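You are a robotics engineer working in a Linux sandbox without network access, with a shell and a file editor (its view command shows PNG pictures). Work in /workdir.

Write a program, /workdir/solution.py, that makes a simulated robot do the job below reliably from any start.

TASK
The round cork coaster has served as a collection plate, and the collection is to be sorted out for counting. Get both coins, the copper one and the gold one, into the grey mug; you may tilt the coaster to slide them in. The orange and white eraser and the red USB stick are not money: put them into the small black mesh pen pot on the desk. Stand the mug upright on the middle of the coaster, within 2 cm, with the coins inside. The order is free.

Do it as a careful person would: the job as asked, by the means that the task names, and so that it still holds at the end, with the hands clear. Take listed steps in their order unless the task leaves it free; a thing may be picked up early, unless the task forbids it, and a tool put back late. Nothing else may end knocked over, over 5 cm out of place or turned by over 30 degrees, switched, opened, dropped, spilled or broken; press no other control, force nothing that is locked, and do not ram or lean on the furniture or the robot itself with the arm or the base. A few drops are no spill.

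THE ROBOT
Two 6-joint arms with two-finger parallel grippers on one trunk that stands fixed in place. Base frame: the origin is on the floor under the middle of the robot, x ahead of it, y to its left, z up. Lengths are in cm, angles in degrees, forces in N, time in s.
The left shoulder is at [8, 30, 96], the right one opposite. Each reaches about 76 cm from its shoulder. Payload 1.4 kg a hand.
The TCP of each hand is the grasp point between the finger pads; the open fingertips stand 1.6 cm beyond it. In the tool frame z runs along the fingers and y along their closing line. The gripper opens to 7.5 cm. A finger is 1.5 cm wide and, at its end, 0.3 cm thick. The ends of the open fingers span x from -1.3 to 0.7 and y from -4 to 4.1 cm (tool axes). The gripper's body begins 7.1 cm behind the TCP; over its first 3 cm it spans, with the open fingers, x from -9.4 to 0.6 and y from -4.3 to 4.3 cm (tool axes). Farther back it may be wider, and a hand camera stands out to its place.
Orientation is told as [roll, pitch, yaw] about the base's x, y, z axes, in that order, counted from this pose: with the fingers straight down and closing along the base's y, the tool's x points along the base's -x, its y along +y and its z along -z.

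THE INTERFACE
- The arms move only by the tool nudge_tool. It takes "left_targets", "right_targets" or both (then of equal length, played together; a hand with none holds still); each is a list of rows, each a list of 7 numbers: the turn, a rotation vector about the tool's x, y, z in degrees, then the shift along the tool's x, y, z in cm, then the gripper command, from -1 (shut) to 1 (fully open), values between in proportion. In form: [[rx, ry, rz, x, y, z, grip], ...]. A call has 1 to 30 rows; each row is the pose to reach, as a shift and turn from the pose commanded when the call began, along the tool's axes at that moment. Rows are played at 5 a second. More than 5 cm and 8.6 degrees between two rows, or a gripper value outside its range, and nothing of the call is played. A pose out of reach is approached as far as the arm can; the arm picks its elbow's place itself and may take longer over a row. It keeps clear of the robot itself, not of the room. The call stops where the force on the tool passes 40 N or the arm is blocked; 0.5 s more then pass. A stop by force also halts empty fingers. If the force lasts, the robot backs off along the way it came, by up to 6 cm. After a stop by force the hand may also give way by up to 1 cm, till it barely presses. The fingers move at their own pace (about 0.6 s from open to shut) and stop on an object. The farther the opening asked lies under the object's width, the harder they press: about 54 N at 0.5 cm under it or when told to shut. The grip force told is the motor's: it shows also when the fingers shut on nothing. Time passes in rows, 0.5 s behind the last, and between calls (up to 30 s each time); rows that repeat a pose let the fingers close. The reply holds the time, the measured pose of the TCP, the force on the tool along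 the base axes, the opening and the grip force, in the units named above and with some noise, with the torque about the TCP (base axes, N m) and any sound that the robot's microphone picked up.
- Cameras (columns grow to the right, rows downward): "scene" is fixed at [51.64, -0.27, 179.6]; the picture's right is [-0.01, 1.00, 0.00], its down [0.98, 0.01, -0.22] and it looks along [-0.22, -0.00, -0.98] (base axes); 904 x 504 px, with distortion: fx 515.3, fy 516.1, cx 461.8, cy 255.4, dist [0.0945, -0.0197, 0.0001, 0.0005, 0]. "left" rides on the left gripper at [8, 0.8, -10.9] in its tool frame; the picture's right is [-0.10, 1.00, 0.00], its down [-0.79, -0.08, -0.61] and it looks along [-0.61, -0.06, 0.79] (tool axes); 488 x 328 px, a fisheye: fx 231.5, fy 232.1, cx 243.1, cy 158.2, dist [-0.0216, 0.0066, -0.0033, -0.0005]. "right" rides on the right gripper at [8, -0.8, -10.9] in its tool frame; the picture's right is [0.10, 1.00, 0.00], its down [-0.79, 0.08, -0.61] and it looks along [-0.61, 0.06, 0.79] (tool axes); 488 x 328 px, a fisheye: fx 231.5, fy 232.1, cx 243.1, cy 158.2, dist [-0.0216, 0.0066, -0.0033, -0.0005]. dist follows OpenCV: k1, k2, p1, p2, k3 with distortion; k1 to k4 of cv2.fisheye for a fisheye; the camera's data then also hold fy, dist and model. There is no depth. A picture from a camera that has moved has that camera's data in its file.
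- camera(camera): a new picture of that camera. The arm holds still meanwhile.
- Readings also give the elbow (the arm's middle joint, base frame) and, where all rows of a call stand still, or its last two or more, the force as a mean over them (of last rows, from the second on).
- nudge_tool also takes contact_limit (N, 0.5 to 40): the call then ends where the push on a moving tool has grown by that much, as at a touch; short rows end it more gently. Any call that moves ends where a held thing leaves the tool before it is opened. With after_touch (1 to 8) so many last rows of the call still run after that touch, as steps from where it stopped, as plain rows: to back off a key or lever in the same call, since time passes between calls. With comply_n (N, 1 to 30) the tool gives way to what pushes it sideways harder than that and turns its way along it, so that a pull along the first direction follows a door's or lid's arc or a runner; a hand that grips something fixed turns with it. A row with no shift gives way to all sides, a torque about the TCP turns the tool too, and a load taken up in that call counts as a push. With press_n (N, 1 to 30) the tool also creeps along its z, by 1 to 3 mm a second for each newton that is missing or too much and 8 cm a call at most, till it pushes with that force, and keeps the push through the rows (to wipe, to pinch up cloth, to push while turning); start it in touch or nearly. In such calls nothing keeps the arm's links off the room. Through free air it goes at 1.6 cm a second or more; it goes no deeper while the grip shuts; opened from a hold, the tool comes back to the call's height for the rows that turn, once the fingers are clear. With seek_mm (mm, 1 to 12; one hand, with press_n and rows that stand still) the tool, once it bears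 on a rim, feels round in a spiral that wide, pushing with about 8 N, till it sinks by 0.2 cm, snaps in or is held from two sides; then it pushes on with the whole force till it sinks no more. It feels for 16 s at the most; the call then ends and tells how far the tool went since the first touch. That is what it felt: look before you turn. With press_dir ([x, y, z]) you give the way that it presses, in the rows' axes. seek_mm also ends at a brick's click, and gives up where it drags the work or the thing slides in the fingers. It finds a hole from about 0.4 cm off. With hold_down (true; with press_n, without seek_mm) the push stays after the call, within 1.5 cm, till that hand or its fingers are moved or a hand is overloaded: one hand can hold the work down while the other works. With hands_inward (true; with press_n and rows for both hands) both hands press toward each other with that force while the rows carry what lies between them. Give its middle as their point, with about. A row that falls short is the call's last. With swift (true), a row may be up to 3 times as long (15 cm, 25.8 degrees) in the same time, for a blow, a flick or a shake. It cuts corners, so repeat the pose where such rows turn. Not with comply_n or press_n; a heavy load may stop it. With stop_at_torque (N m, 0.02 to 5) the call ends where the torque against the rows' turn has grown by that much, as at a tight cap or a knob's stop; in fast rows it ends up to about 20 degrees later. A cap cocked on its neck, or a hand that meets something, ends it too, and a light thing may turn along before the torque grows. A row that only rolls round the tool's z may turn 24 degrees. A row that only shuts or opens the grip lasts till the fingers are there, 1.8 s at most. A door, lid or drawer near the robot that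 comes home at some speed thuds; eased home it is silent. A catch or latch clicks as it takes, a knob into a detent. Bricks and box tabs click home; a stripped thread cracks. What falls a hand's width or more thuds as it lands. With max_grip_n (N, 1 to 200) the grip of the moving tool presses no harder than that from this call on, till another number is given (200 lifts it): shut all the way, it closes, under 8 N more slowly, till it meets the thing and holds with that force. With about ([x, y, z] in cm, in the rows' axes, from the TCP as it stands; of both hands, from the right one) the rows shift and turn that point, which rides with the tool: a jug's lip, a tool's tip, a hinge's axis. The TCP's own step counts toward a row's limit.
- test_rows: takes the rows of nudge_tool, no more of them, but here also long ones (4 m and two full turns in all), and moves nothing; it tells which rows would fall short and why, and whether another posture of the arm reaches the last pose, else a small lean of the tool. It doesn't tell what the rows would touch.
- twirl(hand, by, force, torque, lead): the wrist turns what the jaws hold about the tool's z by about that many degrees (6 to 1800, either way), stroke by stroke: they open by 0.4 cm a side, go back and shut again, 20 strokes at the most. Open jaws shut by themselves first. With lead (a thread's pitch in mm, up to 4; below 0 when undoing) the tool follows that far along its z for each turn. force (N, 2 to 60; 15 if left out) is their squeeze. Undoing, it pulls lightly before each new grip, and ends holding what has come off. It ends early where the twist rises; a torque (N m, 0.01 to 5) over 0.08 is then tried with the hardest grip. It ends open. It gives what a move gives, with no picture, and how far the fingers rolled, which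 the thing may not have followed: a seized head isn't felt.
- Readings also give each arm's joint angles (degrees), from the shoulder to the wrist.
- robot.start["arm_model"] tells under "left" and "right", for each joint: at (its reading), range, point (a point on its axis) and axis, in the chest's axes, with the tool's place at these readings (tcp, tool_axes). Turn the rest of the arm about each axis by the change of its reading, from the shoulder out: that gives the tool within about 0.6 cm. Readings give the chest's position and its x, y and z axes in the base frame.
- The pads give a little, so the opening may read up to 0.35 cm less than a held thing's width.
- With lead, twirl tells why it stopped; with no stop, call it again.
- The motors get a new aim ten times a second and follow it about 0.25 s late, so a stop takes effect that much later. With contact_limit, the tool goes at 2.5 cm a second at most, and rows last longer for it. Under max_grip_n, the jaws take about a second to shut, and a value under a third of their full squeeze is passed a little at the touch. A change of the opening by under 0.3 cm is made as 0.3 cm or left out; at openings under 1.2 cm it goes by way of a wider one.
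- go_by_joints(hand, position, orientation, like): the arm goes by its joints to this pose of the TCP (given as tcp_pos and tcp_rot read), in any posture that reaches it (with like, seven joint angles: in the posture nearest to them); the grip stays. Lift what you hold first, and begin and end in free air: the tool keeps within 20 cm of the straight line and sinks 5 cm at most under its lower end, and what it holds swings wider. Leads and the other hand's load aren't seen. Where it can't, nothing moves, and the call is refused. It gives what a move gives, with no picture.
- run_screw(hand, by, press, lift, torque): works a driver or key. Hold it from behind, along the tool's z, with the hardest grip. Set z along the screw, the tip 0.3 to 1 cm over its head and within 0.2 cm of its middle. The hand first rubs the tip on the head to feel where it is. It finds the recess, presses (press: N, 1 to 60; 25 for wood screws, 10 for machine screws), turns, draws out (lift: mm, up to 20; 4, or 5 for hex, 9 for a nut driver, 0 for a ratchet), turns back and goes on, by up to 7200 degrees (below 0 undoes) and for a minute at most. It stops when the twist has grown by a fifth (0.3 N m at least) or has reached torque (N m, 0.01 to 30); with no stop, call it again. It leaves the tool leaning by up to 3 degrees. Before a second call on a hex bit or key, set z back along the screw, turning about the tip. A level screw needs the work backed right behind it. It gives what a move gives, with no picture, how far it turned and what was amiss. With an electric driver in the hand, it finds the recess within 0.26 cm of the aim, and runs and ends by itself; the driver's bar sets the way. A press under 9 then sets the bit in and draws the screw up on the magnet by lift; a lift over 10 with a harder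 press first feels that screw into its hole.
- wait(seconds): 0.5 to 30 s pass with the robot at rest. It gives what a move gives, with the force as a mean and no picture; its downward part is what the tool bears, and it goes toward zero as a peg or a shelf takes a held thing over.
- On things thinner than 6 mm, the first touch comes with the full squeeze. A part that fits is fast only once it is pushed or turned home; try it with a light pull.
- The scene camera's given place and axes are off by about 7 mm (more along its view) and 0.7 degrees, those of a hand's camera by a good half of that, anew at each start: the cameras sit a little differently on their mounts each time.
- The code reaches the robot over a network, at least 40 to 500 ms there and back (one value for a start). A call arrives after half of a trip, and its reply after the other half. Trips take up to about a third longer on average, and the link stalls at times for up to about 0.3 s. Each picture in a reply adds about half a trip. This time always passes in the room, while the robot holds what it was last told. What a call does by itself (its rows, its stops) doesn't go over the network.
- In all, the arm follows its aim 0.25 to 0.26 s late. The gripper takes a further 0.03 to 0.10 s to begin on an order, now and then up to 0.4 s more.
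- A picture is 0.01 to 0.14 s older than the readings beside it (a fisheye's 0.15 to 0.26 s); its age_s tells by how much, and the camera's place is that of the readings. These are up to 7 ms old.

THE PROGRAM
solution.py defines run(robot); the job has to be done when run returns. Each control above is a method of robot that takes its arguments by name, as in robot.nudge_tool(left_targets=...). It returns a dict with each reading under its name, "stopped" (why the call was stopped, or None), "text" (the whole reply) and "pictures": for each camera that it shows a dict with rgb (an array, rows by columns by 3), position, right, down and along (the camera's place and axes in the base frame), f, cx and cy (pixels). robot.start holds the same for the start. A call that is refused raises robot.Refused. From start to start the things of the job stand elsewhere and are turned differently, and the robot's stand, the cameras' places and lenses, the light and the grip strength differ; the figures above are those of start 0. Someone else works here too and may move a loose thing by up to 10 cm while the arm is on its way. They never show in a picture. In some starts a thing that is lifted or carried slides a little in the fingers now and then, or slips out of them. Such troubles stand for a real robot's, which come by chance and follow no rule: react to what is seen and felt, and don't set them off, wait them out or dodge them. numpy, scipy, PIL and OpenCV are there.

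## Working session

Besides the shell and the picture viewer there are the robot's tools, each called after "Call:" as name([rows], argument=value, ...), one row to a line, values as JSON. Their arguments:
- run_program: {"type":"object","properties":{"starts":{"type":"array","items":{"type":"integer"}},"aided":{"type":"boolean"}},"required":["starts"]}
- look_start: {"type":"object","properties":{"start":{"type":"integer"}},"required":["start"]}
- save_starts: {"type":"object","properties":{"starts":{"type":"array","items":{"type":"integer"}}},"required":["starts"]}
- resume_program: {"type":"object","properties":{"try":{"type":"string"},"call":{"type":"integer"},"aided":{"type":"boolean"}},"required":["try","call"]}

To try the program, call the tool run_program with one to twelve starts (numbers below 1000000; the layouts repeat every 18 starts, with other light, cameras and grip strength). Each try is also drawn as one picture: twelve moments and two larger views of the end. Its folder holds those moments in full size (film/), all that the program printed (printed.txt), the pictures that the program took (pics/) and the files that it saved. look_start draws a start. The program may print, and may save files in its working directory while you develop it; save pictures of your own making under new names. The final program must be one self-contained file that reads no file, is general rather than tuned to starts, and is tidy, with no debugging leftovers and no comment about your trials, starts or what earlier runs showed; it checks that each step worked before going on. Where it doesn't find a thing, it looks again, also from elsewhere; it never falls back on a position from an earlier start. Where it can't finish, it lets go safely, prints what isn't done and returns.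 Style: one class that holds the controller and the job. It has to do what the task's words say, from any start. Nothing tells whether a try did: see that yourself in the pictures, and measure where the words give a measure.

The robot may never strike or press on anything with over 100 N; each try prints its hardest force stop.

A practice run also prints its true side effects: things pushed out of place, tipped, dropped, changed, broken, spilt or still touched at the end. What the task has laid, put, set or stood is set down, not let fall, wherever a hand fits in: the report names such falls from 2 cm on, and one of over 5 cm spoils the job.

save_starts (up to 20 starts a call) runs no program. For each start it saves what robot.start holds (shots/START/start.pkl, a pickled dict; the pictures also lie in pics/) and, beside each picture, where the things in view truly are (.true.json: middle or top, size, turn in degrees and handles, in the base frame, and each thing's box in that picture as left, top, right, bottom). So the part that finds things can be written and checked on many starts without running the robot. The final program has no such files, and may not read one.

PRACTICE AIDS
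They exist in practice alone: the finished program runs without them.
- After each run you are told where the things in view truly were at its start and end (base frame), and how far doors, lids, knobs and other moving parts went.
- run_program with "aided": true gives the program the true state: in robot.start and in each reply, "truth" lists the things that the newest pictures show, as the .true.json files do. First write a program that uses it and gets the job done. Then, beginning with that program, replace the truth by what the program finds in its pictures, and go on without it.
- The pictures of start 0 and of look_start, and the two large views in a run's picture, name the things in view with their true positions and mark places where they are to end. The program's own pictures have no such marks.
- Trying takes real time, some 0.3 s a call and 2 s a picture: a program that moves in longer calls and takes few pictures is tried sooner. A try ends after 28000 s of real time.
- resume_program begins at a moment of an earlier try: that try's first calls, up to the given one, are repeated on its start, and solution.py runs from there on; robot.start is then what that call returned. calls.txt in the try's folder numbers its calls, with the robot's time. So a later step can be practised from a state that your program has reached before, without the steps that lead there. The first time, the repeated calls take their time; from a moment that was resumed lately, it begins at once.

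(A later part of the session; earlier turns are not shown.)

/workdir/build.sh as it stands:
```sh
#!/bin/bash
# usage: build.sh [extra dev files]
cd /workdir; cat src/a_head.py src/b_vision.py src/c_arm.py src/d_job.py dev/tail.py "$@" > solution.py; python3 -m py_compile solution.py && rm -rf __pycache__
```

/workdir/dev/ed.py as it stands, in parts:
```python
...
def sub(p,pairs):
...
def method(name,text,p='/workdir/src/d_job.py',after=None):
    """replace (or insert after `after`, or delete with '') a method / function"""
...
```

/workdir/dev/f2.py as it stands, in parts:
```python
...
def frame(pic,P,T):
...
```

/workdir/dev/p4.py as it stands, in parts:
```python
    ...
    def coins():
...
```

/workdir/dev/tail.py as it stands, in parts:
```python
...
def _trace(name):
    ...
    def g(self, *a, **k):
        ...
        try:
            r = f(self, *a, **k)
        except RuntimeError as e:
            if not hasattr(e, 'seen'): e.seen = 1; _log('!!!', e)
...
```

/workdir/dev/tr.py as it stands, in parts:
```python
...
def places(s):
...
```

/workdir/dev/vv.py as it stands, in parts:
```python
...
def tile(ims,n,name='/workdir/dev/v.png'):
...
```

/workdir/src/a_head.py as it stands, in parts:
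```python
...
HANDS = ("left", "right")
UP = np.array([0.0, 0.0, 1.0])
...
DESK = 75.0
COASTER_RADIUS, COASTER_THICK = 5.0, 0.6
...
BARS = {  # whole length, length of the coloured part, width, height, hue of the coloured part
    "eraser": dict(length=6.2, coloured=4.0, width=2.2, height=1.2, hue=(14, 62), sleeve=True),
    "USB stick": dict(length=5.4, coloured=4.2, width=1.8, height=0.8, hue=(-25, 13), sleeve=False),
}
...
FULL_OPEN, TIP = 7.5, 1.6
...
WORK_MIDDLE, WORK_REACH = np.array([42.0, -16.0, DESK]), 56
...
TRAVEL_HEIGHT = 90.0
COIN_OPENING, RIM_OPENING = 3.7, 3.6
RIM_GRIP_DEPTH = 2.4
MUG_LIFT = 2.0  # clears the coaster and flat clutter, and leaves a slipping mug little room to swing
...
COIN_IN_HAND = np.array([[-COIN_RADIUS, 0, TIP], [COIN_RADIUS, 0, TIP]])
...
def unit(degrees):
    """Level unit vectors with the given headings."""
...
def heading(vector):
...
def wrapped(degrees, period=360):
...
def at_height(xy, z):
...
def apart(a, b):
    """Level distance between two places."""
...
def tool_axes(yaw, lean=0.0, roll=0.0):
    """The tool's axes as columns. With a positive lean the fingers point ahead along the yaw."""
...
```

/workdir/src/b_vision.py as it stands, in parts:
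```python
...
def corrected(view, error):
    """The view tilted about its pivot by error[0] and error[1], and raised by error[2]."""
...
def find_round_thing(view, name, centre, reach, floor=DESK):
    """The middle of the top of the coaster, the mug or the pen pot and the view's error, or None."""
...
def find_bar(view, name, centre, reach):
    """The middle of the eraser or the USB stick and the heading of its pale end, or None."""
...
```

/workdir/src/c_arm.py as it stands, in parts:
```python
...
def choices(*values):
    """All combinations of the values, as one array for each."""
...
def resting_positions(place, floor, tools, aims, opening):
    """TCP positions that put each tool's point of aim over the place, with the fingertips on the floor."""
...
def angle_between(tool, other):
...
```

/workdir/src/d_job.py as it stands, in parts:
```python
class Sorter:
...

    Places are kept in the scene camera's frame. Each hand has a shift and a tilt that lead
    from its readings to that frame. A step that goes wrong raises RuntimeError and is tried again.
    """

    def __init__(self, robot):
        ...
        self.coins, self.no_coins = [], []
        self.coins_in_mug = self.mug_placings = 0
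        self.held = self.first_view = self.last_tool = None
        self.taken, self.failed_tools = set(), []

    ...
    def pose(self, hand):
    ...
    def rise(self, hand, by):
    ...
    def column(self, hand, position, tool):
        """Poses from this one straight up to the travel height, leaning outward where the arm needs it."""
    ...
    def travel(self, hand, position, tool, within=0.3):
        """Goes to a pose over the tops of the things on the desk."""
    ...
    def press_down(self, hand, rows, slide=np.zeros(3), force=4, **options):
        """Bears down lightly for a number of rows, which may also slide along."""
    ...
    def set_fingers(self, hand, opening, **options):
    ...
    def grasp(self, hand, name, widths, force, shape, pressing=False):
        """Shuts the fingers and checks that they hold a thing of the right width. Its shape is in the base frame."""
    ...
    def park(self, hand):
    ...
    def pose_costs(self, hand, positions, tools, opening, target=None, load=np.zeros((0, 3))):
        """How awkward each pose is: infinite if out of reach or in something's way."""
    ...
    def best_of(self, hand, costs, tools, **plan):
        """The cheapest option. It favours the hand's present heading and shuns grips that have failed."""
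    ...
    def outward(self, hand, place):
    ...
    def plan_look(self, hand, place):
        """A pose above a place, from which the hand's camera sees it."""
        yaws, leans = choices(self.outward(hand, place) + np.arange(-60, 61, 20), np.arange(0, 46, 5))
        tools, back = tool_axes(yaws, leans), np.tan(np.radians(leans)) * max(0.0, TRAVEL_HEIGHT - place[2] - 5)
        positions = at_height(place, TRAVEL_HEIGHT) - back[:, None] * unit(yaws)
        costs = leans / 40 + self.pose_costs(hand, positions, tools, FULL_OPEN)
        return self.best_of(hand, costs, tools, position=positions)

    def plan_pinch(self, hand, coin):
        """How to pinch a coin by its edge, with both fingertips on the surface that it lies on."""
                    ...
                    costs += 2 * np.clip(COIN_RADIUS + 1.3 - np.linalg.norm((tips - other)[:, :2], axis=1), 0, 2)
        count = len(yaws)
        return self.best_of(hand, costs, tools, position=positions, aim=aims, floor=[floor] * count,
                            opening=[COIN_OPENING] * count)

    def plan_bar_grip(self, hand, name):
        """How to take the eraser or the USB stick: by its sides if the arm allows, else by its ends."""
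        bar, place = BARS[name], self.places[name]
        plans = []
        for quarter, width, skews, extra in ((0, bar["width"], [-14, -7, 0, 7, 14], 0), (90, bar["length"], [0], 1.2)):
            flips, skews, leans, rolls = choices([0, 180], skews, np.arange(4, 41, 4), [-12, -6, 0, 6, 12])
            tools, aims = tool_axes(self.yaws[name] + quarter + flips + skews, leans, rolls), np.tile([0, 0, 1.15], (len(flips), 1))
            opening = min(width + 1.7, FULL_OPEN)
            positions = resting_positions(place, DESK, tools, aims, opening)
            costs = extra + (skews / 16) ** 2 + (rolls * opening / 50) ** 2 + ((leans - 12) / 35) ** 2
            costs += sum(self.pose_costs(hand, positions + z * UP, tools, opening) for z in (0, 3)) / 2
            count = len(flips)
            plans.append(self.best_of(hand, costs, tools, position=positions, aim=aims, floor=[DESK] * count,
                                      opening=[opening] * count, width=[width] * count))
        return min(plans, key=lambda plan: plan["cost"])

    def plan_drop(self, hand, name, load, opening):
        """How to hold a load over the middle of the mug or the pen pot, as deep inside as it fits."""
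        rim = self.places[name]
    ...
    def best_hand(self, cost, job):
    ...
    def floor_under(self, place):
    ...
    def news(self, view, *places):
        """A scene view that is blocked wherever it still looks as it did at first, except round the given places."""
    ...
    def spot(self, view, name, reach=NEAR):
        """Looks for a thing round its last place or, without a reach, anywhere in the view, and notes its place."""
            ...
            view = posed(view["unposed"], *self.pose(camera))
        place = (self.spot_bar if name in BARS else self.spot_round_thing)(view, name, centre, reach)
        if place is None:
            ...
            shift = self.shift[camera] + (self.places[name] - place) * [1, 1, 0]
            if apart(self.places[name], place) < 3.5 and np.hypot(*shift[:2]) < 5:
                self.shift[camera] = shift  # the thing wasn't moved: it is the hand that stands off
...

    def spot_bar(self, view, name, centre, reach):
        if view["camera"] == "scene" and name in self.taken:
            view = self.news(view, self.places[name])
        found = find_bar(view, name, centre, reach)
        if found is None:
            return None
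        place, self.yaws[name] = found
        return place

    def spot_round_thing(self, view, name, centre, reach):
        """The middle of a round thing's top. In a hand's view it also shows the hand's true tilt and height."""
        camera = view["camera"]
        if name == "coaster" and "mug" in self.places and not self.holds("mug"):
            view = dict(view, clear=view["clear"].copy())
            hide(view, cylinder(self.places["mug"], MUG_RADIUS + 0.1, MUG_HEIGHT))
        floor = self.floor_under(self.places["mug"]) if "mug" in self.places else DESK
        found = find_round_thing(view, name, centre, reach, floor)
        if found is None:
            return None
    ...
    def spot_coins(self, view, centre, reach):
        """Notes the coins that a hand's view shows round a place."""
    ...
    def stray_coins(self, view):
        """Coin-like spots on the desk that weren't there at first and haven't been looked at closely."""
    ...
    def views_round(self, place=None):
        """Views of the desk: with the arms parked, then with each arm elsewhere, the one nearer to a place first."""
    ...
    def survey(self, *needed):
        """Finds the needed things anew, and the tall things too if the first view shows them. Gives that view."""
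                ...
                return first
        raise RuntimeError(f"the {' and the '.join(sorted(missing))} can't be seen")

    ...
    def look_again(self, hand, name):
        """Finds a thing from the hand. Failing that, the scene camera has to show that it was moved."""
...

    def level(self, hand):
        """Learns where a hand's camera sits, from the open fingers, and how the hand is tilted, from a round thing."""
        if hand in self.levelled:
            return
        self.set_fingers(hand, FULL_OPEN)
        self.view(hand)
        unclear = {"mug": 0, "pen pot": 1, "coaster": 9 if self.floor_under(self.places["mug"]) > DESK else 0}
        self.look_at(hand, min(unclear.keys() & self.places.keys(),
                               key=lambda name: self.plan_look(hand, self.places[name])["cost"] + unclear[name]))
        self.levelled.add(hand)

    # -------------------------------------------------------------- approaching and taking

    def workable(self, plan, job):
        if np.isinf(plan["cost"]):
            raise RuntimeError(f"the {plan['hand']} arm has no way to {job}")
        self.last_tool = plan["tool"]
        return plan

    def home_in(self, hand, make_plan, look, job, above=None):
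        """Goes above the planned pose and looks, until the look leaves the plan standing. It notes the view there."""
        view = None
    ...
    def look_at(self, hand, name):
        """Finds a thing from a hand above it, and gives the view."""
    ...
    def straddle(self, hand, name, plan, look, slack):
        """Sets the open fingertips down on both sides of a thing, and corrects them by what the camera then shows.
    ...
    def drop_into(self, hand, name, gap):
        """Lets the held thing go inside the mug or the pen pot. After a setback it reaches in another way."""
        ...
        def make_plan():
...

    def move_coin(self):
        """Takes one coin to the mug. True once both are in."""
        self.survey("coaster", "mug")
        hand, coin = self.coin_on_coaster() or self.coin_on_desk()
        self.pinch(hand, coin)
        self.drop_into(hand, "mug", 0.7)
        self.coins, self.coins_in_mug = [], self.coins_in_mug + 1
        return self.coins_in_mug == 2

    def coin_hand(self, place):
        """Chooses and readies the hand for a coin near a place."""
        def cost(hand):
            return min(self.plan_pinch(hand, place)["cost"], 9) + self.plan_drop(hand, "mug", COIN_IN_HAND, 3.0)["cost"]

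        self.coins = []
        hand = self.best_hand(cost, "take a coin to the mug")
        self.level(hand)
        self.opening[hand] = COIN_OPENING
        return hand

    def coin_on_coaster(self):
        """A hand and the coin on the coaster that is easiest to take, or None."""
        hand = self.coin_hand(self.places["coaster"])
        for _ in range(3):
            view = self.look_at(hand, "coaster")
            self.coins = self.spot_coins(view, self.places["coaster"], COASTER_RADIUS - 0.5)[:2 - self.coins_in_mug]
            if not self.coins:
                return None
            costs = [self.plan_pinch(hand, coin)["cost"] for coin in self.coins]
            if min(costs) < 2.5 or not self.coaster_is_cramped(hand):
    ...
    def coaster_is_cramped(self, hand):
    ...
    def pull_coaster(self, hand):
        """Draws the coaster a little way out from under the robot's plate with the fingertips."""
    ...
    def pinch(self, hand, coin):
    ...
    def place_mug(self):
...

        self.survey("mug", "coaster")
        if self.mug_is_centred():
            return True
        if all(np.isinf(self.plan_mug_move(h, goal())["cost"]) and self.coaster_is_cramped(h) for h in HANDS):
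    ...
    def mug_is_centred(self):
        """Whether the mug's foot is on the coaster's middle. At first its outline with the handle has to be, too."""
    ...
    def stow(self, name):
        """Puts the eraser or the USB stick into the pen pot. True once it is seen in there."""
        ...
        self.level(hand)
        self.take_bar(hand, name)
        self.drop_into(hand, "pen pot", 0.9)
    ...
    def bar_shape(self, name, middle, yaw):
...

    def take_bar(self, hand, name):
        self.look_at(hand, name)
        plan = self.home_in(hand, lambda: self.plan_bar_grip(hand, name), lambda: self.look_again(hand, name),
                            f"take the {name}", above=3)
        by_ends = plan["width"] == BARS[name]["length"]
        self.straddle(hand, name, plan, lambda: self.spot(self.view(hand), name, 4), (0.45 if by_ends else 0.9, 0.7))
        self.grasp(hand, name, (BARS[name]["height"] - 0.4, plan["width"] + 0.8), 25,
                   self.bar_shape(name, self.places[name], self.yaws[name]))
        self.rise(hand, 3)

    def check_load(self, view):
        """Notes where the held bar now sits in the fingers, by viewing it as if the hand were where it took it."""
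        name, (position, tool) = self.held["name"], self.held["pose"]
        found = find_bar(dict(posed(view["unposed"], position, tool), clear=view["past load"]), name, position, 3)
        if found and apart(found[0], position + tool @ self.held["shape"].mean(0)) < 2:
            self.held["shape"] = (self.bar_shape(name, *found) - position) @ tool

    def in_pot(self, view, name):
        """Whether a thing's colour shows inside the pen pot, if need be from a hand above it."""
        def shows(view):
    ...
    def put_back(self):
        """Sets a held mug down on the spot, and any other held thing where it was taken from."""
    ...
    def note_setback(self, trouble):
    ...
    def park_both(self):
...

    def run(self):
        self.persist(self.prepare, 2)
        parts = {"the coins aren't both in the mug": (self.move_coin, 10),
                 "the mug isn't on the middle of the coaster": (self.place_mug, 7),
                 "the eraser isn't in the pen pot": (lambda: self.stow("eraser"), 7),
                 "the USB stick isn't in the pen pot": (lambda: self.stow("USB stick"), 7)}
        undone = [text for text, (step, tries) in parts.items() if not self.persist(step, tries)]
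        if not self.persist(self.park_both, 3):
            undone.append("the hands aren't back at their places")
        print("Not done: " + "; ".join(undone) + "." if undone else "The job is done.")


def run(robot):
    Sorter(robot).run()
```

View /workdir/dev/v.png

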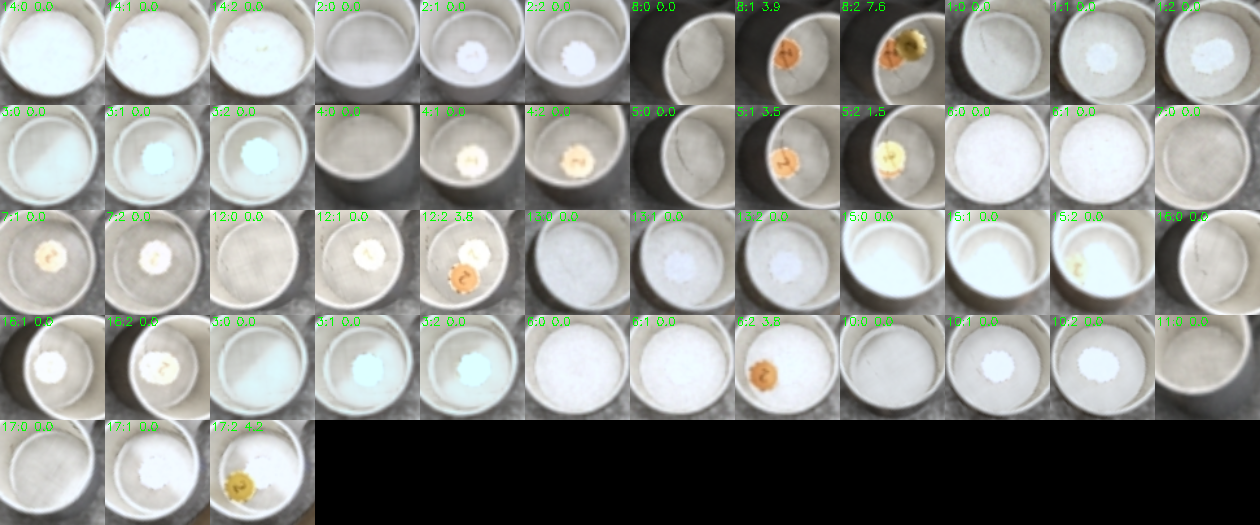

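```bash
cd /workdir && cp -r src dev/src_017 && cat > /tmp/e.py <<'EOF'
import sys; sys.path.insert(0,'/workdir/dev')
from ed import *
sub(J,[
("""        self.coins_in_mug = self.mug_placings = 0
""","""        self.coins_in_mug = self.mug_placings = 0
        self.coaster_is_clear = False
"""),
("from its readings to that frame. A step that goes wrong raises RuntimeError and is tried again.",
 "from its readings to that frame. A step that goes wrong raises RuntimeError and is tried again;\n    a thing that shows in no view at all raises LookupError."),
("""np.arange(-60, 61, 20), np.arange(0, 46, 5))""","""np.arange(-60, 61, 20), np.arange(-20, 46, 5))"""),
("""        costs = leans / 40 + self.pose_costs(hand, positions, tools, FULL_OPEN)
""","""        costs = np.maximum(leans / 40, -leans / 15) + self.pose_costs(hand, positions, tools, FULL_OPEN)
"""),
("np.hypot(*shift[:2]) < 5:","np.hypot(*shift[:2]) < 6:"),
("""        raise RuntimeError(f"the {' and the '.join(sorted(missing))} can't be seen")""",
 """        raise LookupError(f"the {' and the '.join(sorted(missing))} can't be seen")"""),
("""        if found is None:
            return None
        place, error = found
""","""        if found is None and name == "mug" and 5.3 < apart(centre, self.places.get("coaster", centre)) < 10:
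            lean = 7 * unit(heading(centre - self.places["coaster"]) + 90)  # half on the coaster, it leans away
            view = dict(corrected(dict(view, pivot=centre), np.r_[-lean[:2], -0.45]), pivot=view["pivot"])
            found = find_round_thing(view, name, centre, reach, floor)
        if found is None:
            return None
        place, error = found
"""),
("""        self.survey("mug", "coaster")
        if self.mug_is_centred():
""","""        if not self.coaster_is_clear:
            raise LookupError("the coaster isn't known to be clear of coins")
        self.survey("mug", "coaster")
        if self.mug_is_centred():
"""),
])
method('plan_bar_grip','''
    def plan_bar_grip(self, hand, name):
        """How to take the eraser or the USB stick: by its sides if the arm allows, else by its ends."""
        bar, place = BARS[name], self.places[name]
        plans = []
        for quarter, width, skews in ((0, bar["width"], [-14, -7, 0, 7, 14]), (90, bar["length"], [0])):
            flips, skews, leans, rolls = choices([0, 180], skews, np.arange(4, 41, 4), [-12, -6, 0, 6, 12])
            count, opening = len(flips), min(width + 2 * BAR_CLEARANCE, FULL_OPEN)
            tools = tool_axes(self.yaws[name] + quarter + flips + skews, leans, rolls)
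            aims = np.tile([0, 0, 1.15], (count, 1))
            positions = resting_positions(place, DESK, tools, aims, opening)
            costs = (skews / 16) ** 2 + (rolls * (width + 1.7) / 50) ** 2 + ((leans - 12) / 35) ** 2
            costs += (quarter > 0) * (width / 4 + (leans / 40) ** 2)
            costs += sum(self.pose_costs(hand, positions + z * UP, tools, opening) for z in (0, 3)) / 2
            plans.append(self.best_of(hand, costs, tools, position=positions, aim=aims, lean=leans,
                                      opening=[opening] * count, width=[width] * count))
        return min(plans, key=lambda plan: plan["cost"])
''')
sub(J,[("""        count = len(yaws)
        return self.best_of(hand, costs, tools, position=positions, aim=aims, floor=[floor] * count,
                            opening=[COIN_OPENING] * count)
""","""        return self.best_of(hand, costs, tools, position=positions, aim=aims, opening=[COIN_OPENING] * len(yaws))
""")])
sub(H,[("COIN_OPENING, RIM_OPENING = 3.7, 3.6\n","COIN_OPENING, RIM_OPENING, BAR_CLEARANCE = 3.7, 3.6, 1.4\n")])
method('spot_bar','''
    def spot_bar(self, view, name, centre, reach):
        """The middle of the eraser or the USB stick. From close by, its known heading tells which end is which."""
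        if view["camera"] == "scene" and name in self.taken:
            view = self.news(view, self.places[name])
        found = find_bar(view, name, centre, reach)
        if found is None:
            return None
        place, yaw = found
        if view["position"][2] < TRAVEL_HEIGHT + 3 and apart(place, centre) < 3.5:
            turned = wrapped(yaw - self.yaws[name])
            if abs(turned) > 150:
                place, yaw = place - (BARS[name]["length"] - BARS[name]["coloured"]) * unit(yaw), yaw - 180
            elif abs(turned) > 30:
                return None
        self.yaws[name] = yaw
        return place
''')
method('level','''
    def level(self, hand):
        """Learns where a hand's camera sits, from the open fingers, and how the hand stands off, from a round thing."""
        if hand in self.levelled:
            return
        self.set_fingers(hand, FULL_OPEN)
        self.view(hand)
        unclear = {"mug": 0, "pen pot": 1, "coaster": 9 if self.floor_under(self.places["mug"]) > DESK else 0}
        name = min(unclear.keys() & self.places.keys(),
                   key=lambda name: self.plan_look(hand, self.places[name])["cost"] + unclear[name])
        expected = self.places[name]
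        self.look_at(hand, name)
        seen = self.places[name]
        if apart(seen, expected) > 3:  # the scene camera tells how much of that is the hand's own offset
            self.survey(name)
            if apart(seen, self.places[name]) < 6:
                self.shift[hand] += (self.places[name] - seen) * [1, 1, 0]
        self.levelled.add(hand)
        for other in set(HANDS) - self.levelled:
            self.shift[other][:2] = self.shift[hand][:2]
''')
method('move_coin','''
    def move_coin(self):
        """Takes one coin to the mug. True once both were let go inside it and none shows on the desk."""
        view = self.survey("coaster", "mug")
        if self.coins_in_mug < 2:
            found = self.coin_on_coaster() or self.coin_on_desk(self.views_round(), WORK_REACH)
            if not found:
                raise LookupError("a coin is missing: it shows neither on the coaster nor on the desk")
        else:
            found = self.coin_on_desk([view], 20)
            if not found:
                return True
        self.coaster_is_clear = False
        self.pinch(*found)
        self.drop_into(found[0], "mug", 0.7)
        self.coins_in_mug += 1
        self.coaster_is_clear = self.coins_in_mug >= 2
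        return False
''')
method('coin_hand','''
    def coin_hand(self, place):
        """Chooses and readies the hand for a coin near a place."""
        def cost(hand):
            return (self.plan_look(hand, place)["cost"] / 4 + min(self.plan_pinch(hand, place)["cost"], 9)
                    + self.plan_drop(hand, "mug", COIN_IN_HAND, 3.0)["cost"])

        self.coins = []
        hand = self.best_hand(cost, "take a coin to the mug")
        self.level(hand)
        self.opening[hand] = COIN_OPENING
        return hand
''')
sub(J,[('''        hand = self.coin_hand(self.places["coaster"])
''','''        if self.mug_placings:
            return None
        hand = self.coin_hand(self.places["coaster"])
'''),
('''            if not self.coins:
                return None
''','''            self.coaster_is_clear = not self.coins
            if self.coaster_is_clear:
                return None
'''),
('''        self.coaster_is_clear = False
        self.pinch(*found)''','''        self.pinch(*found)'''),
('''        self.coaster_is_clear = self.coins_in_mug >= 2
''','''        self.coaster_is_clear |= self.coins_in_mug >= 2
'''),
])
method('coin_on_desk','''
    def coin_on_desk(self, views, reach):
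        """A hand and a coin that the views show on the desk within reach of the mug, or None."""
        for view in views:
            for place in self.stray_coins(view):
                if apart(place, self.places["mug"]) > reach or all(self.plan_pinch(h, place)["cost"] > 9 for h in HANDS):
                    continue
                self.park_both()
                hand = self.coin_hand(place)
                plan = self.workable(self.plan_look(hand, place), "look at the stray coin")
                self.travel(hand, plan["position"], plan["tool"], within=1.0)
                self.coins = self.spot_coins(self.view(hand), place, 3.5)
                if self.coins:
                    return hand, self.coins[0]
                self.no_coins.append(place)
                self.park(hand)
        return None
''')
method('take_bar','''
    def take_bar(self, hand, name):
        def look():
            if plan["lean"] < 30:  # with more lean the camera is too low to judge distances
                self.spot(self.view(hand), name, 4)

        self.look_at(hand, name)
        plan = self.home_in(hand, lambda: self.plan_bar_grip(hand, name), lambda: self.look_again(hand, name),
                            f"take the {name}", above=3)
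        by_ends = plan["width"] == BARS[name]["length"]
        self.straddle(hand, name, plan, look, (0.45, 0.7) if by_ends else (1.0, 1.1))
        self.opening[hand] = min(plan["width"] + 0.9, FULL_OPEN)
        self.press_down(hand, rows=6)
        position, tool = self.pose(hand)
        middle = self.places[name] - tool[:, 1] * ((self.places[name] - position) @ tool[:, 1])
        self.grasp(hand, name, (BARS[name]["height"] - 0.4, plan["width"] + 0.8), 25,
                   self.bar_shape(name, middle, self.yaws[name]))
        self.rise(hand, 3)
''')
method('persist','''
    def persist(self, step, tries=7):
        """Repeats a step till it tells that its part of the job is done."""
        self.failed_tools = []
        for _ in range(tries):
            try:
                self.put_back()
                if step():
                    return True
            except (RuntimeError, ValueError) as trouble:
                self.note_setback(trouble)
            except LookupError as trouble:
                self.note_setback(trouble)
                break
        return False
''')
method('run','''
    def run(self):
        """Does the parts of the job. A second round takes up what is left and checks the mug once more."""
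        parts = {"getting both coins into the mug": self.move_coin,
                 "standing the mug on the middle of the coaster": self.place_mug,
                 "putting the eraser into the pen pot": lambda: self.stow("eraser"),
                 "putting the USB stick into the pen pot": lambda: self.stow("USB stick")}
        self.persist(self.prepare, 2)
        undone = [part for part, step in parts.items() if not self.persist(step)]
        undone = [part for part, step in parts.items()
                  if (part in undone or step == self.place_mug) and not self.persist(step)]
        if not self.persist(self.park_both, 3):
            undone.append("taking the hands back to their places")
        print("Not done: " + "; ".join(undone) + "." if undone else "The job is done.")
''')
EOF
python3 /tmp/e.py && grep -n 'floor"\]\|plan\["floor' src/d_job.py; sed -i 's/except RuntimeError as e:/except (RuntimeError, LookupError, ValueError) as e:/; s/e.seen = 1; _log(.!!!., e)/e.seen = 1; _log("!!!", repr(e), "" if type(e) in (RuntimeError, LookupError) else _tb.format_exc())/' dev/tail.py; grep -n 'seen' dev/tail.py; ./build.sh; cd dev; python3 pl.py
```

```text
51:            if not hasattr(e, 'seen'): e.seen = 1; _log("!!!", repr(e), "" if type(e) in (RuntimeError, LookupError) else _tb.format_exc())
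0 l coins 0.3(y-8 l-0) 0.3(y-30 l-0) in -0.9(y45 l15) 83.6 mug 1.2(y-4 l15 s-25) 1.2(y74 l23 s0) era 4.3(y53 l40 r-12) 0.8(y8 l20) USB 0.3(y37 l12) pot -0.9(y0 l20) 84.0
1 l coins 0.3(y90 l-0) 0.2(y15 l-0) in -0.9(y30 l15) 83.6 mug 1.1(y26 l15 s-25) 1.3(y58 l22 s0) era 2.2(y73 l24 r-12) 1.5(y21 l32) USB 0.4(y35 l12) pot -0.7(y0 l20) 84.0
2 l coins 0.0(y15 l-0) 0.4(y75 l-0) in -0.9(y30 l15) 83.6 mug 0.6(y26 l22 s0) - era 1.7(y20 l36) 1.0(y-39 l24 r6) USB 0.1(y-16 l12) pot -1.1(y-15 l20) 84.0
3 r coins 0.3(y-8 l-0) 0.8(y8 l-0) in -0.9(y-45 l15) 83.6 mug 0.9(y42 l15 s0) 0.9(y-34 l15 s0) era 1.8(y71 l36 r-6) 0.4(y11 l12) USB 0.3(y47 l12) pot -0.6(y0 l25) 84.1
4 l coins 0.0(y38 l-0) 0.0(y38 l-0) in -0.9(y30 l15) 83.6 mug 0.6(y26 l15 s0) 1.3(y58 l22 s0) era 1.6(y5 l32) 2.0(y-54 l36 r6) USB 0.4(y29 l16) pot -0.8(y-15 l20) 84.0
5 l coins 0.0(y38 l-0) 0.3(y105 l-0) in -0.9(y45 l15) 83.6 mug 0.7(y42 l15 s-25) 0.9(y26 l22 s0) era 0.7(y26 l24) 0.6(y-38 l24) USB 0.3(y37 l12) pot -0.6(y-15 l25) 84.1
6 l coins 0.3(y-45 l-0) 0.3(y-15 l-0) in -0.9(y45 l15) 83.6 mug 1.2(y-5 l15 s-25) 1.4(y58 l22 s0) era 4.1(y7 l36 END) 0.8(y36 l20) USB 0.3(y37 l12) pot -0.7(y0 l20) 84.0
7 l coins 0.4(y-45 l-0) 0.6(y-45 l-0) in -0.9(y45 l15) 83.6 mug 0.7(y26 l15 s-25) 1.0(y42 l22 s0) era - 0.5(y-21 l20) USB 0.3(y47 l12) pot -0.8(y0 l20) 84.0
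8 r coins 0.3(y-22 l-0) 0.8(y-8 l-0) in -0.9(y-30 l15) 83.6 mug 0.9(y43 l22 s0) 0.7(y-34 l22 s0) era 6.1(y-10 l40 r6 END) 1.2(y23 l28) USB 0.3(y43 l12) pot -0.6(y0 l25) 84.1
9 r coins 1.4(y15 l-0) 0.3(y-8 l-0) in -0.9(y0 l15) 83.6 mug - 0.9(y-7 l15 s0) era - 0.8(y-46 l8 r-6) USB 0.5(y63 l32) pot -1.1(y45 l20) 84.0
10 l coins 0.3(y0 l-0) 0.0(y30 l-0) in -0.9(y45 l15) 83.6 mug 0.7(y26 l15 s0) 1.1(y58 l22 s0) era 2.0(y-13 l36) 2.3(y-71 l32 r12) USB 1.0(y30 l24 r-6) pot -1.0(y-15 l20) 84.0
11 l coins 0.3(y75 l-0) 0.3(y-45 l-0) in -0.9(y30 l15) 83.6 mug 1.3(y-21 l15 s-25) 1.7(y58 l22 s0) era 0.6(y10 l16) 1.1(y-56 l32) USB 0.3(y31 l12) pot -0.8(y-15 l20) 84.0
12 l coins 0.4(y-52 l-0) 0.3(y-30 l-0) in -0.8(y30 l15) 83.6 mug 0.7(y42 l22 s0) 1.1(y58 l22 s0) era 1.8(y-45 l32 r6) 1.0(y71 l4 r-6) USB 0.3(y31 l12) pot -0.5(y-15 l25) 84.1
13 l coins 0.2(y30 l-0) 0.9(y-8 l-0) in -0.9(y45 l15) 83.6 mug 0.8(y42 l15 s-25) 1.0(y58 l22 s0) era 0.8(y-38 l20) 1.6(y70 l16 r-6) USB 0.3(y37 l12) pot -0.4(y-15 l25) 84.1
14 l coins 0.5(y-45 l-0) - in -0.9(y45 l15) 83.6 mug 1.1(y-5 l15 s-25) 1.1(y-34 l15 s0) era 0.9(y-25 l20) 2.2(y-82 l24 r12) USB 0.3(y43 l12) pot -0.5(y0 l25) 84.1
15 r coins 0.3(y-105 l-0) 0.3(y-82 l-0) in -0.9(y-45 l15) 83.6 mug 0.7(y26 l22 s-25) 0.9(y-48 l15 s-25) era 1.5(y-51 l28 r6) 0.9(y64 l8 r-6) USB 0.3(y41 l12) pot -1.0(y0 l20) 84.0
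16 l coins 0.3(y105 l-0) 0.3(y-8 l-0) in -0.9(y45 l15) 83.6 mug 0.9(y42 l15 s-25) 1.0(y58 l22 s0) era 1.5(y-15 l32) 1.0(y-78 l24 r6) USB 0.3(y41 l12) pot -0.9(y-15 l20) 84.0
17 l coins 0.0(y22 l-0) 0.0(y30 l-0) in -0.9(y45 l15) 83.6 mug 0.6(y42 l15 s0) 1.2(y58 l22 s0) era 3.2(y-11 l40 r6) 1.9(y-61 l36 r6) USB 0.3(y43 l12) pot -0.5(y0 l25) 84.1
1.5254466533660889
```

```bash
cd /workdir && cat > /tmp/e.py <<'EOF'
import sys; sys.path.insert(0,'/workdir/dev')
from ed import *
method('plan_look','''
    def plan_look(self, hand, place, height=TRAVEL_HEIGHT):
        """A pose above a place, from which the hand's camera sees it."""
        yaws, leans = choices(self.outward(hand, place) + np.arange(-60, 61, 20), np.arange(-20, 46, 5))
        tools, back = tool_axes(yaws, leans), np.tan(np.radians(leans)) * max(0.0, height - place[2] - 5)
        positions = at_height(place, height) - back[:, None] * unit(yaws)
        costs = np.maximum(leans / 40, -leans / 15) + self.pose_costs(hand, positions, tools, FULL_OPEN)
        return self.best_of(hand, costs, tools, position=positions)
''')
method('home_in','''
    def home_in(self, hand, make_plan, look, job, above=None):
        """Goes above the planned pose and looks, until the look leaves the plan standing. It notes the view there.

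        It stays at the travel height unless told how far above the pose to go.
        """
        view = None
        for _ in range(6):
            plan = self.workable(make_plan(), job)
            position, tool = plan["position"], plan["tool"]
            position, tool = self.column(hand, position, tool)[-1] if above is None else (position + above * UP, tool)
            now, now_tool = self.pose(hand)
            if view and apart(now, position) < 2.2 and angle_between(tool, now_tool) < 18:
                return dict(plan, view=view)
            self.opening[hand] = plan.get("opening", self.opening[hand])
            self.travel(hand, position, tool, within=0.4 if above else 0.9)
            view = look()
        raise RuntimeError(f"the {hand} hand finds no steady way to {job}")
''')
method('look_at','''
    def look_at(self, hand, name, height=TRAVEL_HEIGHT):
        """Finds a thing from a hand above it, and gives the view."""
        return self.home_in(hand, lambda: self.plan_look(hand, self.places[name], height),
                            lambda: self.look_again(hand, name), f"look at the {name}", above=0)["view"]
''')
method('coin_on_coaster','''
    def coin_on_coaster(self):
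        """A hand and the coin on the coaster that is easiest to take, or None."""
        if self.mug_placings:
            return None
        hand = self.coin_hand(self.places["coaster"])
        for _ in range(3):
            self.coins = self.look_for_coins(hand, TRAVEL_HEIGHT) or self.look_for_coins(hand, DESK + 8)
            self.coaster_is_clear = not self.coins
            if self.coaster_is_clear:
                return None
            costs = [self.plan_pinch(hand, coin)["cost"] for coin in self.coins]
            if min(costs) < 2.5 or not self.coaster_is_cramped(hand):
                break
            self.pull_coaster(hand)
        return hand, self.coins[int(np.argmin(costs))]

    def look_for_coins(self, hand, height):
        """The coins that the coaster shows to a hand at that height, if the hand can get there."""
        if height < TRAVEL_HEIGHT and np.isinf(self.plan_look(hand, self.places["coaster"], height)["cost"]):
            return []
        view = self.look_at(hand, "coaster", height)
        return self.spot_coins(view, self.places["coaster"], COASTER_RADIUS - 0.5)[:2 - self.coins_in_mug]
''')
EOF
python3 /tmp/e.py && ./build.sh
```

```text
(no output)
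```

Call:
run_program(starts=[11,17,10,14])

```text
start 11: the program ran to its end; ended at 324 s after 257 calls; force stops 0; side effects: none; picture: runs/018_start11/film.png
truly, at the start (base frame, cm): coin middle [25.2, 25.8, 75.7], turned -124.0 degrees; mug middle [37.8, 7.1, 79.7], turned -45.0 degrees; coin middle [23.0, 22.4, 75.7], turned -124.0 degrees; eraser middle [52.7, 2.5, 75.6], turned 159.0 degrees; pen pot middle [56.7, -11.3, 79.9], turned 162.0 degrees; red usb stick middle [42.4, -12.0, 75.4], turned 143.0 degrees; coaster top [24.5, 23.8, 75.6], turned -124.0 degrees; smart watch middle [39.6, 27.6, 75.5], turned 47.0 degrees; buckle watch strap middle [35.7, 31.2, 75.2], turned to 0.9 degrees (shut -20.0, open 75.0); long watch strap middle [44.3, 23.2, 75.2], turned to 0.8 degrees (shut -20.0, open 75.0); pen middle [41.2, 20.0, 75.5], turned -43.0 degrees; control key middle [53.5, 25.5, 77.6], slid to -0.0 (shut 0.0, open 0.4); shift key middle [55.5, 26.1, 77.6], slid to -0.0 (shut 0.0, open 0.4); system key middle [55.1, 23.8, 77.6], slid to -0.0 (shut 0.0, open 0.4); phone charging disc middle [52.4, 46.1, 88.1], turned to -0.0 degrees (shut 0.0, open 73.0); caps lock key middle [56.6, 27.8, 77.7], slid to -0.0 (shut 0.0, open 0.4)
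truly, at the end (base frame, cm): mug middle [25.8, 21.6, 80.3], turned -88.0 degrees; coin middle [25.9, 23.2, 76.6], turned -159.0 degrees; eraser middle [56.7, -11.3, 76.0], turned -159.0 degrees; pen pot middle [56.4, -11.4, 79.9], turned 162.0 degrees; red usb stick middle [57.8, -10.6, 77.0], turned -76.0 degrees; coaster top [25.0, 23.6, 75.6], turned -118.0 degrees; smart watch middle [39.6, 27.6, 75.5], turned 47.0 degrees; buckle watch strap middle [35.7, 31.2, 75.2], turned to 0.9 degrees (shut -20.0, open 75.0); long watch strap middle [44.3, 23.2, 75.2], turned to 0.8 degrees (shut -20.0, open 75.0); pen middle [41.2, 20.0, 75.5], turned -43.0 degrees; control key middle [53.5, 25.5, 77.6], slid to -0.0 (shut 0.0, open 0.4); shift key middle [55.5, 26.1, 77.6], slid to -0.0 (shut 0.0, open 0.4); system key middle [55.1, 23.8, 77.6], slid to -0.0 (shut 0.0, open 0.4); caps lock key middle [56.6, 27.8, 77.7], slid to -0.0 (shut 0.0, open 0.4); phone charging disc middle [52.4, 46.1, 88.1], turned to -0.0 degrees (shut 0.0, open 73.0); tab key middle [57.8, 29.2, 77.8], slid to -0.0 (shut 0.0, open 0.4)
truly, parts that move: buckle watch strap turns from -20 (shut) to 75 (open) degrees: 0.9 at the start, 0.9 to 0.9 on the way, 0.9 at the end; long watch strap turns from -20 (shut) to 75 (open) degrees: 0.8 at the start, 0.8 to 0.8 on the way, 0.8 at the end; control key slides from 0 (shut) to 4 (open) mm: -0 at the start, -0 to -0 on the way, -0 at the end; shift key slides from 0 (shut) to 4 (open) mm: -0 at the start, -0 to -0 on the way, -0 at the end; system key slides from 0 (shut) to 4 (open) mm: -0 at the start, -0 to -0 on the way, -0 at the end; phone charging disc turns from 0 (shut) to 73 (open) degrees: -0 at the start, -0 to -0 on the way, -0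 at the end; caps lock key slides from 0 (shut) to 4 (open) mm: -0 at the start, -0 to -0 on the way, -0 at the end; earbud case lid turns from 0 (shut) to 105 (open) degrees: -0 at the start, -0 to -0 on the way, -0 at the end
Setback: the right arm has no way to take the USB stick.
The job is done.
calls 257, clock 323, cpu 14

start 17: the program ran to its end; ended at 252 s after 212 calls; force stops 0; side effects: none; picture: runs/018_start17/film.png
truly, at the start (base frame, cm): coin middle [33.3, 18.9, 75.7], turned -148.0 degrees; mug middle [40.2, -3.4, 79.7], turned -45.0 degrees; coin middle [29.9, 16.8, 75.7], turned -148.0 degrees; eraser middle [61.2, -6.7, 75.6], turned -45.0 degrees; pen pot middle [62.9, -21.8, 79.9], turned 176.0 degrees; red usb stick middle [49.4, -19.1, 75.4], turned 143.0 degrees; coaster top [31.8, 17.4, 75.6], turned -148.0 degrees; buckle watch strap middle [42.8, 24.1, 75.2], turned to 0.9 degrees (shut -20.0, open 75.0); blue phone middle [33.0, 33.7, 75.4], turned 56.0 degrees; smart watch middle [46.7, 20.5, 75.5], turned 47.0 degrees; coaster middle [31.8, 17.4, 75.3], turned -148.0 degrees; phone charging disc middle [59.5, 39.0, 88.1], turned to -0.0 degrees (shut 0.0, open 73.0); long watch strap middle [51.4, 16.1, 75.2], turned to 0.8 degrees (shut -20.0, open 75.0); pen middle [48.3, 12.9, 75.5], turned -43.0 degrees; control key middle [60.5, 18.5, 77.6], slid to -0.0 (shut 0.0, open 0.4); charging stand middle [62.4, 38.2, 81.7], turned -34.0 degrees
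truly, at the end (base frame, cm): coin middle [30.7, 18.2, 76.6], turned -161.0 degrees; mug middle [32.6, 16.7, 80.3], turned -47.0 degrees; coin middle [31.0, 18.1, 76.4], turned -145.0 degrees; eraser middle [62.9, -21.6, 76.0], turned 71.0 degrees; pen pot middle [62.7, -21.9, 79.9], turned 173.0 degrees; red usb stick middle [63.5, -22.5, 77.0], turned 159.0 degrees; coaster top [31.8, 17.4, 75.6], turned -149.0 degrees; buckle watch strap middle [42.8, 24.1, 75.2], turned to 0.9 degrees (shut -20.0, open 75.0); blue phone middle [33.0, 33.7, 75.4], turned 56.0 degrees; smart watch middle [46.7, 20.5, 75.5], turned 47.0 degrees; coaster middle [31.8, 17.4, 75.3], turned -149.0 degrees; phone charging disc middle [59.5, 39.0, 88.1], turned to -0.0 degrees (shut 0.0, open 73.0); long watch strap middle [51.4, 16.1, 75.2], turned to 0.8 degrees (shut -20.0, open 75.0); pen middle [48.3, 12.9, 75.5], turned -43.0 degrees; control key middle [60.5, 18.5, 77.6], slid to -0.0 (shut 0.0, open 0.4); charging stand middle [62.4, 38.2, 81.7], turned -34.0 degrees
truly, parts that move: buckle watch strap turns from -20 (shut) to 75 (open) degrees: 0.9 at the start, 0.9 to 0.9 on the way, 0.9 at the end; phone charging disc turns from 0 (shut) to 73 (open) degrees: -0 at the start, -0 to -0 on the way, -0 at the end; long watch strap turns from -20 (shut) to 75 (open) degrees: 0.8 at the start, 0.8 to 0.8 on the way, 0.8 at the end; control key slides from 0 (shut) to 4 (open) mm: -0 at the start, -0 to -0 on the way, -0 at the end; earbud case lid turns from 0 (shut) to 105 (open) degrees: -0 at the start, -0 to -0 on the way, -0 at the end; system key slides from 0 (shut) to 4 (open) mm: -0 at the start, -0 to -0 on the way, -0 at the end; shift key slides from 0 (shut) to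 4 (open) mm: -0 at the start, -0 to -0 on the way, -0 at the end; second alt key slides from 0 (shut) to 4 (open) mm: -0 at the start, -0 to -0 on the way, -0 at the end
The job is done.
calls 212, clock 252, cpu 11

start 10: the program ran to its end; ended at 305 s after 208 calls; force stops 0; side effects: none; picture: runs/018_start10/film.png
truly, at the start (base frame, cm): coin middle [26.6, 14.0, 75.7], turned 6.0 degrees; mug middle [43.3, -1.4, 79.7], turned -45.0 degrees; coin middle [30.6, 14.4, 75.7], turned 6.0 degrees; eraser middle [60.3, -3.6, 75.6], turned 135.0 degrees; pen pot middle [53.2, -21.8, 79.9], turned 125.0 degrees; red usb stick middle [45.9, -15.6, 75.4], turned 143.0 degrees; coaster top [28.6, 14.7, 75.6], turned 6.0 degrees; buckle watch strap middle [39.2, 27.7, 75.2], turned to 0.9 degrees (shut -20.0, open 75.0); smart watch middle [43.1, 24.0, 75.5], turned 47.0 degrees; blue phone middle [29.5, 37.3, 75.4], turned 56.0 degrees; long watch strap middle [47.9, 19.6, 75.2], turned to 0.8 degrees (shut -20.0, open 75.0); pen middle [44.8, 16.5, 75.5], turned -43.0 degrees; phone charging disc middle [56.0, 42.6, 88.1], turned to -0.0 degrees (shut 0.0, open 73.0); control key middle [57.0, 22.0, 77.6], slid to -0.0 (shut 0.0, open 0.4); coaster middle [28.6, 14.7, 75.3], turned 6.0 degrees; shift key middle [59.1, 22.6, 77.6], slid to -0.0 (shut 0.0, open 0.4)
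truly, at the end (base frame, cm): coin middle [28.4, 15.3, 76.6], turned 6.0 degrees; mug middle [28.9, 13.9, 80.3], turned -52.0 degrees; coin middle [27.7, 15.4, 76.4], turned 4.0 degrees; eraser middle [53.5, -21.8, 76.0], turned 117.0 degrees; pen pot middle [53.2, -21.8, 79.9], turned 125.0 degrees; red usb stick middle [51.8, -22.0, 76.7], turned 27.0 degrees; coaster top [28.4, 14.3, 75.6], turned 5.0 degrees; buckle watch strap middle [39.2, 27.7, 75.2], turned to 0.9 degrees (shut -20.0, open 75.0); smart watch middle [43.1, 24.0, 75.5], turned 47.0 degrees; blue phone middle [29.5, 37.3, 75.4], turned 56.0 degrees; long watch strap middle [47.9, 19.6, 75.2], turned to 0.8 degrees (shut -20.0, open 75.0); pen middle [44.8, 16.5, 75.5], turned -43.0 degrees; phone charging disc middle [56.0, 42.6, 88.1], turned to -0.0 degrees (shut 0.0, open 73.0); control key middle [57.0, 22.0, 77.6], slid to -0.0 (shut 0.0, open 0.4); shift key middle [59.1, 22.6, 77.6], slid to -0.0 (shut 0.0, open 0.4); coaster middle [28.4, 14.3, 75.3], turned 5.0 degrees
truly, parts that move: buckle watch strap turns from -20 (shut) to 75 (open) degrees: 0.9 at the start, 0.9 to 0.9 on the way, 0.9 at the end; long watch strap turns from -20 (shut) to 75 (open) degrees: 0.8 at the start, 0.8 to 0.8 on the way, 0.8 at the end; phone charging disc turns from 0 (shut) to 73 (open) degrees: -0 at the start, -0 to -0 on the way, -0 at the end; control key slides from 0 (shut) to 4 (open) mm: -0 at the start, -0 to -0 on the way, -0 at the end; shift key slides from 0 (shut) to 4 (open) mm: -0 at the start, -0 to -0 on the way, -0 at the end; earbud case lid turns from 0 (shut) to 105 (open) degrees: -0 at the start, -0 to -0 on the way, -0 at the end; alt key slides from 0 (shut) to 4 (open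) mm: -0 at the start, -0 to -0 on the way, -0 at the end; system key slides from 0 (shut) to 4 (open) mm: -0 at the start, -0 to -0 on the way, -0 at the end
The job is done.
calls 208, clock 304, cpu 11

start 14: the program ran to its end; ended at 336 s after 258 calls; force stops 0; side effects: none; picture: runs/018_start14/film.png
truly, at the start (base frame, cm): coin middle [23.5, 12.1, 75.7], turned -155.0 degrees; mug middle [40.4, -3.5, 79.7], turned -45.0 degrees; coin middle [19.8, 10.4, 75.7], turned -155.0 degrees; eraser middle [54.8, 1.9, 75.6], turned -55.0 degrees; pen pot middle [63.2, -25.6, 79.9], turned 110.0 degrees; red usb stick middle [49.4, -19.1, 75.4], turned 143.0 degrees; coaster top [21.8, 10.8, 75.6], turned -155.0 degrees; buckle watch strap middle [42.8, 24.1, 75.2], turned to 0.9 degrees (shut -20.0, open 75.0); blue phone middle [33.0, 33.7, 75.4], turned 56.0 degrees; smart watch middle [46.7, 20.5, 75.5], turned 47.0 degrees; phone charging disc middle [59.5, 39.0, 88.1], turned to -0.0 degrees (shut 0.0, open 73.0); long watch strap middle [51.4, 16.1, 75.2], turned to 0.8 degrees (shut -20.0, open 75.0); pen middle [48.3, 12.9, 75.5], turned -43.0 degrees; control key middle [60.5, 18.5, 77.6], slid to -0.0 (shut 0.0, open 0.4); charging stand middle [62.4, 38.2, 81.7], turned -34.0 degrees; shift key middle [62.6, 19.1, 77.6], slid to -0.0 (shut 0.0, open 0.4)
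truly, at the end (base frame, cm): coin middle [24.6, 12.9, 76.4], turned -130.0 degrees; mug middle [25.5, 11.8, 80.3], turned -23.0 degrees; coin middle [24.5, 12.6, 76.6], turned -124.0 degrees; eraser middle [63.3, -24.8, 76.5], turned -176.0 degrees; pen pot middle [63.1, -25.6, 79.9], turned 110.0 degrees; red usb stick middle [64.1, -26.4, 75.8], turned 161.0 degrees; coaster top [24.5, 11.6, 75.6], turned -157.0 degrees; buckle watch strap middle [42.8, 24.1, 75.2], turned to 0.9 degrees (shut -20.0, open 75.0); blue phone middle [33.0, 33.7, 75.4], turned 56.0 degrees; smart watch middle [46.7, 20.5, 75.5], turned 47.0 degrees; phone charging disc middle [59.5, 39.0, 88.1], turned to -0.0 degrees (shut 0.0, open 73.0); long watch strap middle [51.4, 16.1, 75.2], turned to 0.8 degrees (shut -20.0, open 75.0); pen middle [48.3, 12.9, 75.5], turned -43.0 degrees; control key middle [60.5, 18.5, 77.6], slid to -0.0 (shut 0.0, open 0.4); charging stand middle [62.4, 38.2, 81.7], turned -34.0 degrees; coaster middle [24.5, 11.6, 75.3], turned -157.0 degrees
truly, parts that move: buckle watch strap turns from -20 (shut) to 75 (open) degrees: 0.9 at the start, 0.9 to 0.9 on the way, 0.9 at the end; phone charging disc turns from 0 (shut) to 73 (open) degrees: -0 at the start, -0 to -0 on the way, -0 at the end; long watch strap turns from -20 (shut) to 75 (open) degrees: 0.8 at the start, 0.8 to 0.8 on the way, 0.8 at the end; control key slides from 0 (shut) to 4 (open) mm: -0 at the start, -0 to -0 on the way, -0 at the end; shift key slides from 0 (shut) to 4 (open) mm: -0 at the start, -0 to -0 on the way, -0 at the end; earbud case lid turns from 0 (shut) to 105 (open) degrees: -0 at the start, -0 to -0 on the way, -0 at the end; alt key slides from 0 (shut) to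 4 (open) mm: -0 at the start, -0 to -0 on the way, -0 at the end; system key slides from 0 (shut) to 4 (open) mm: -0 at the start, -0 to -0 on the way, -0 at the end
The job is done.
calls 258, clock 335, cpu 12
```

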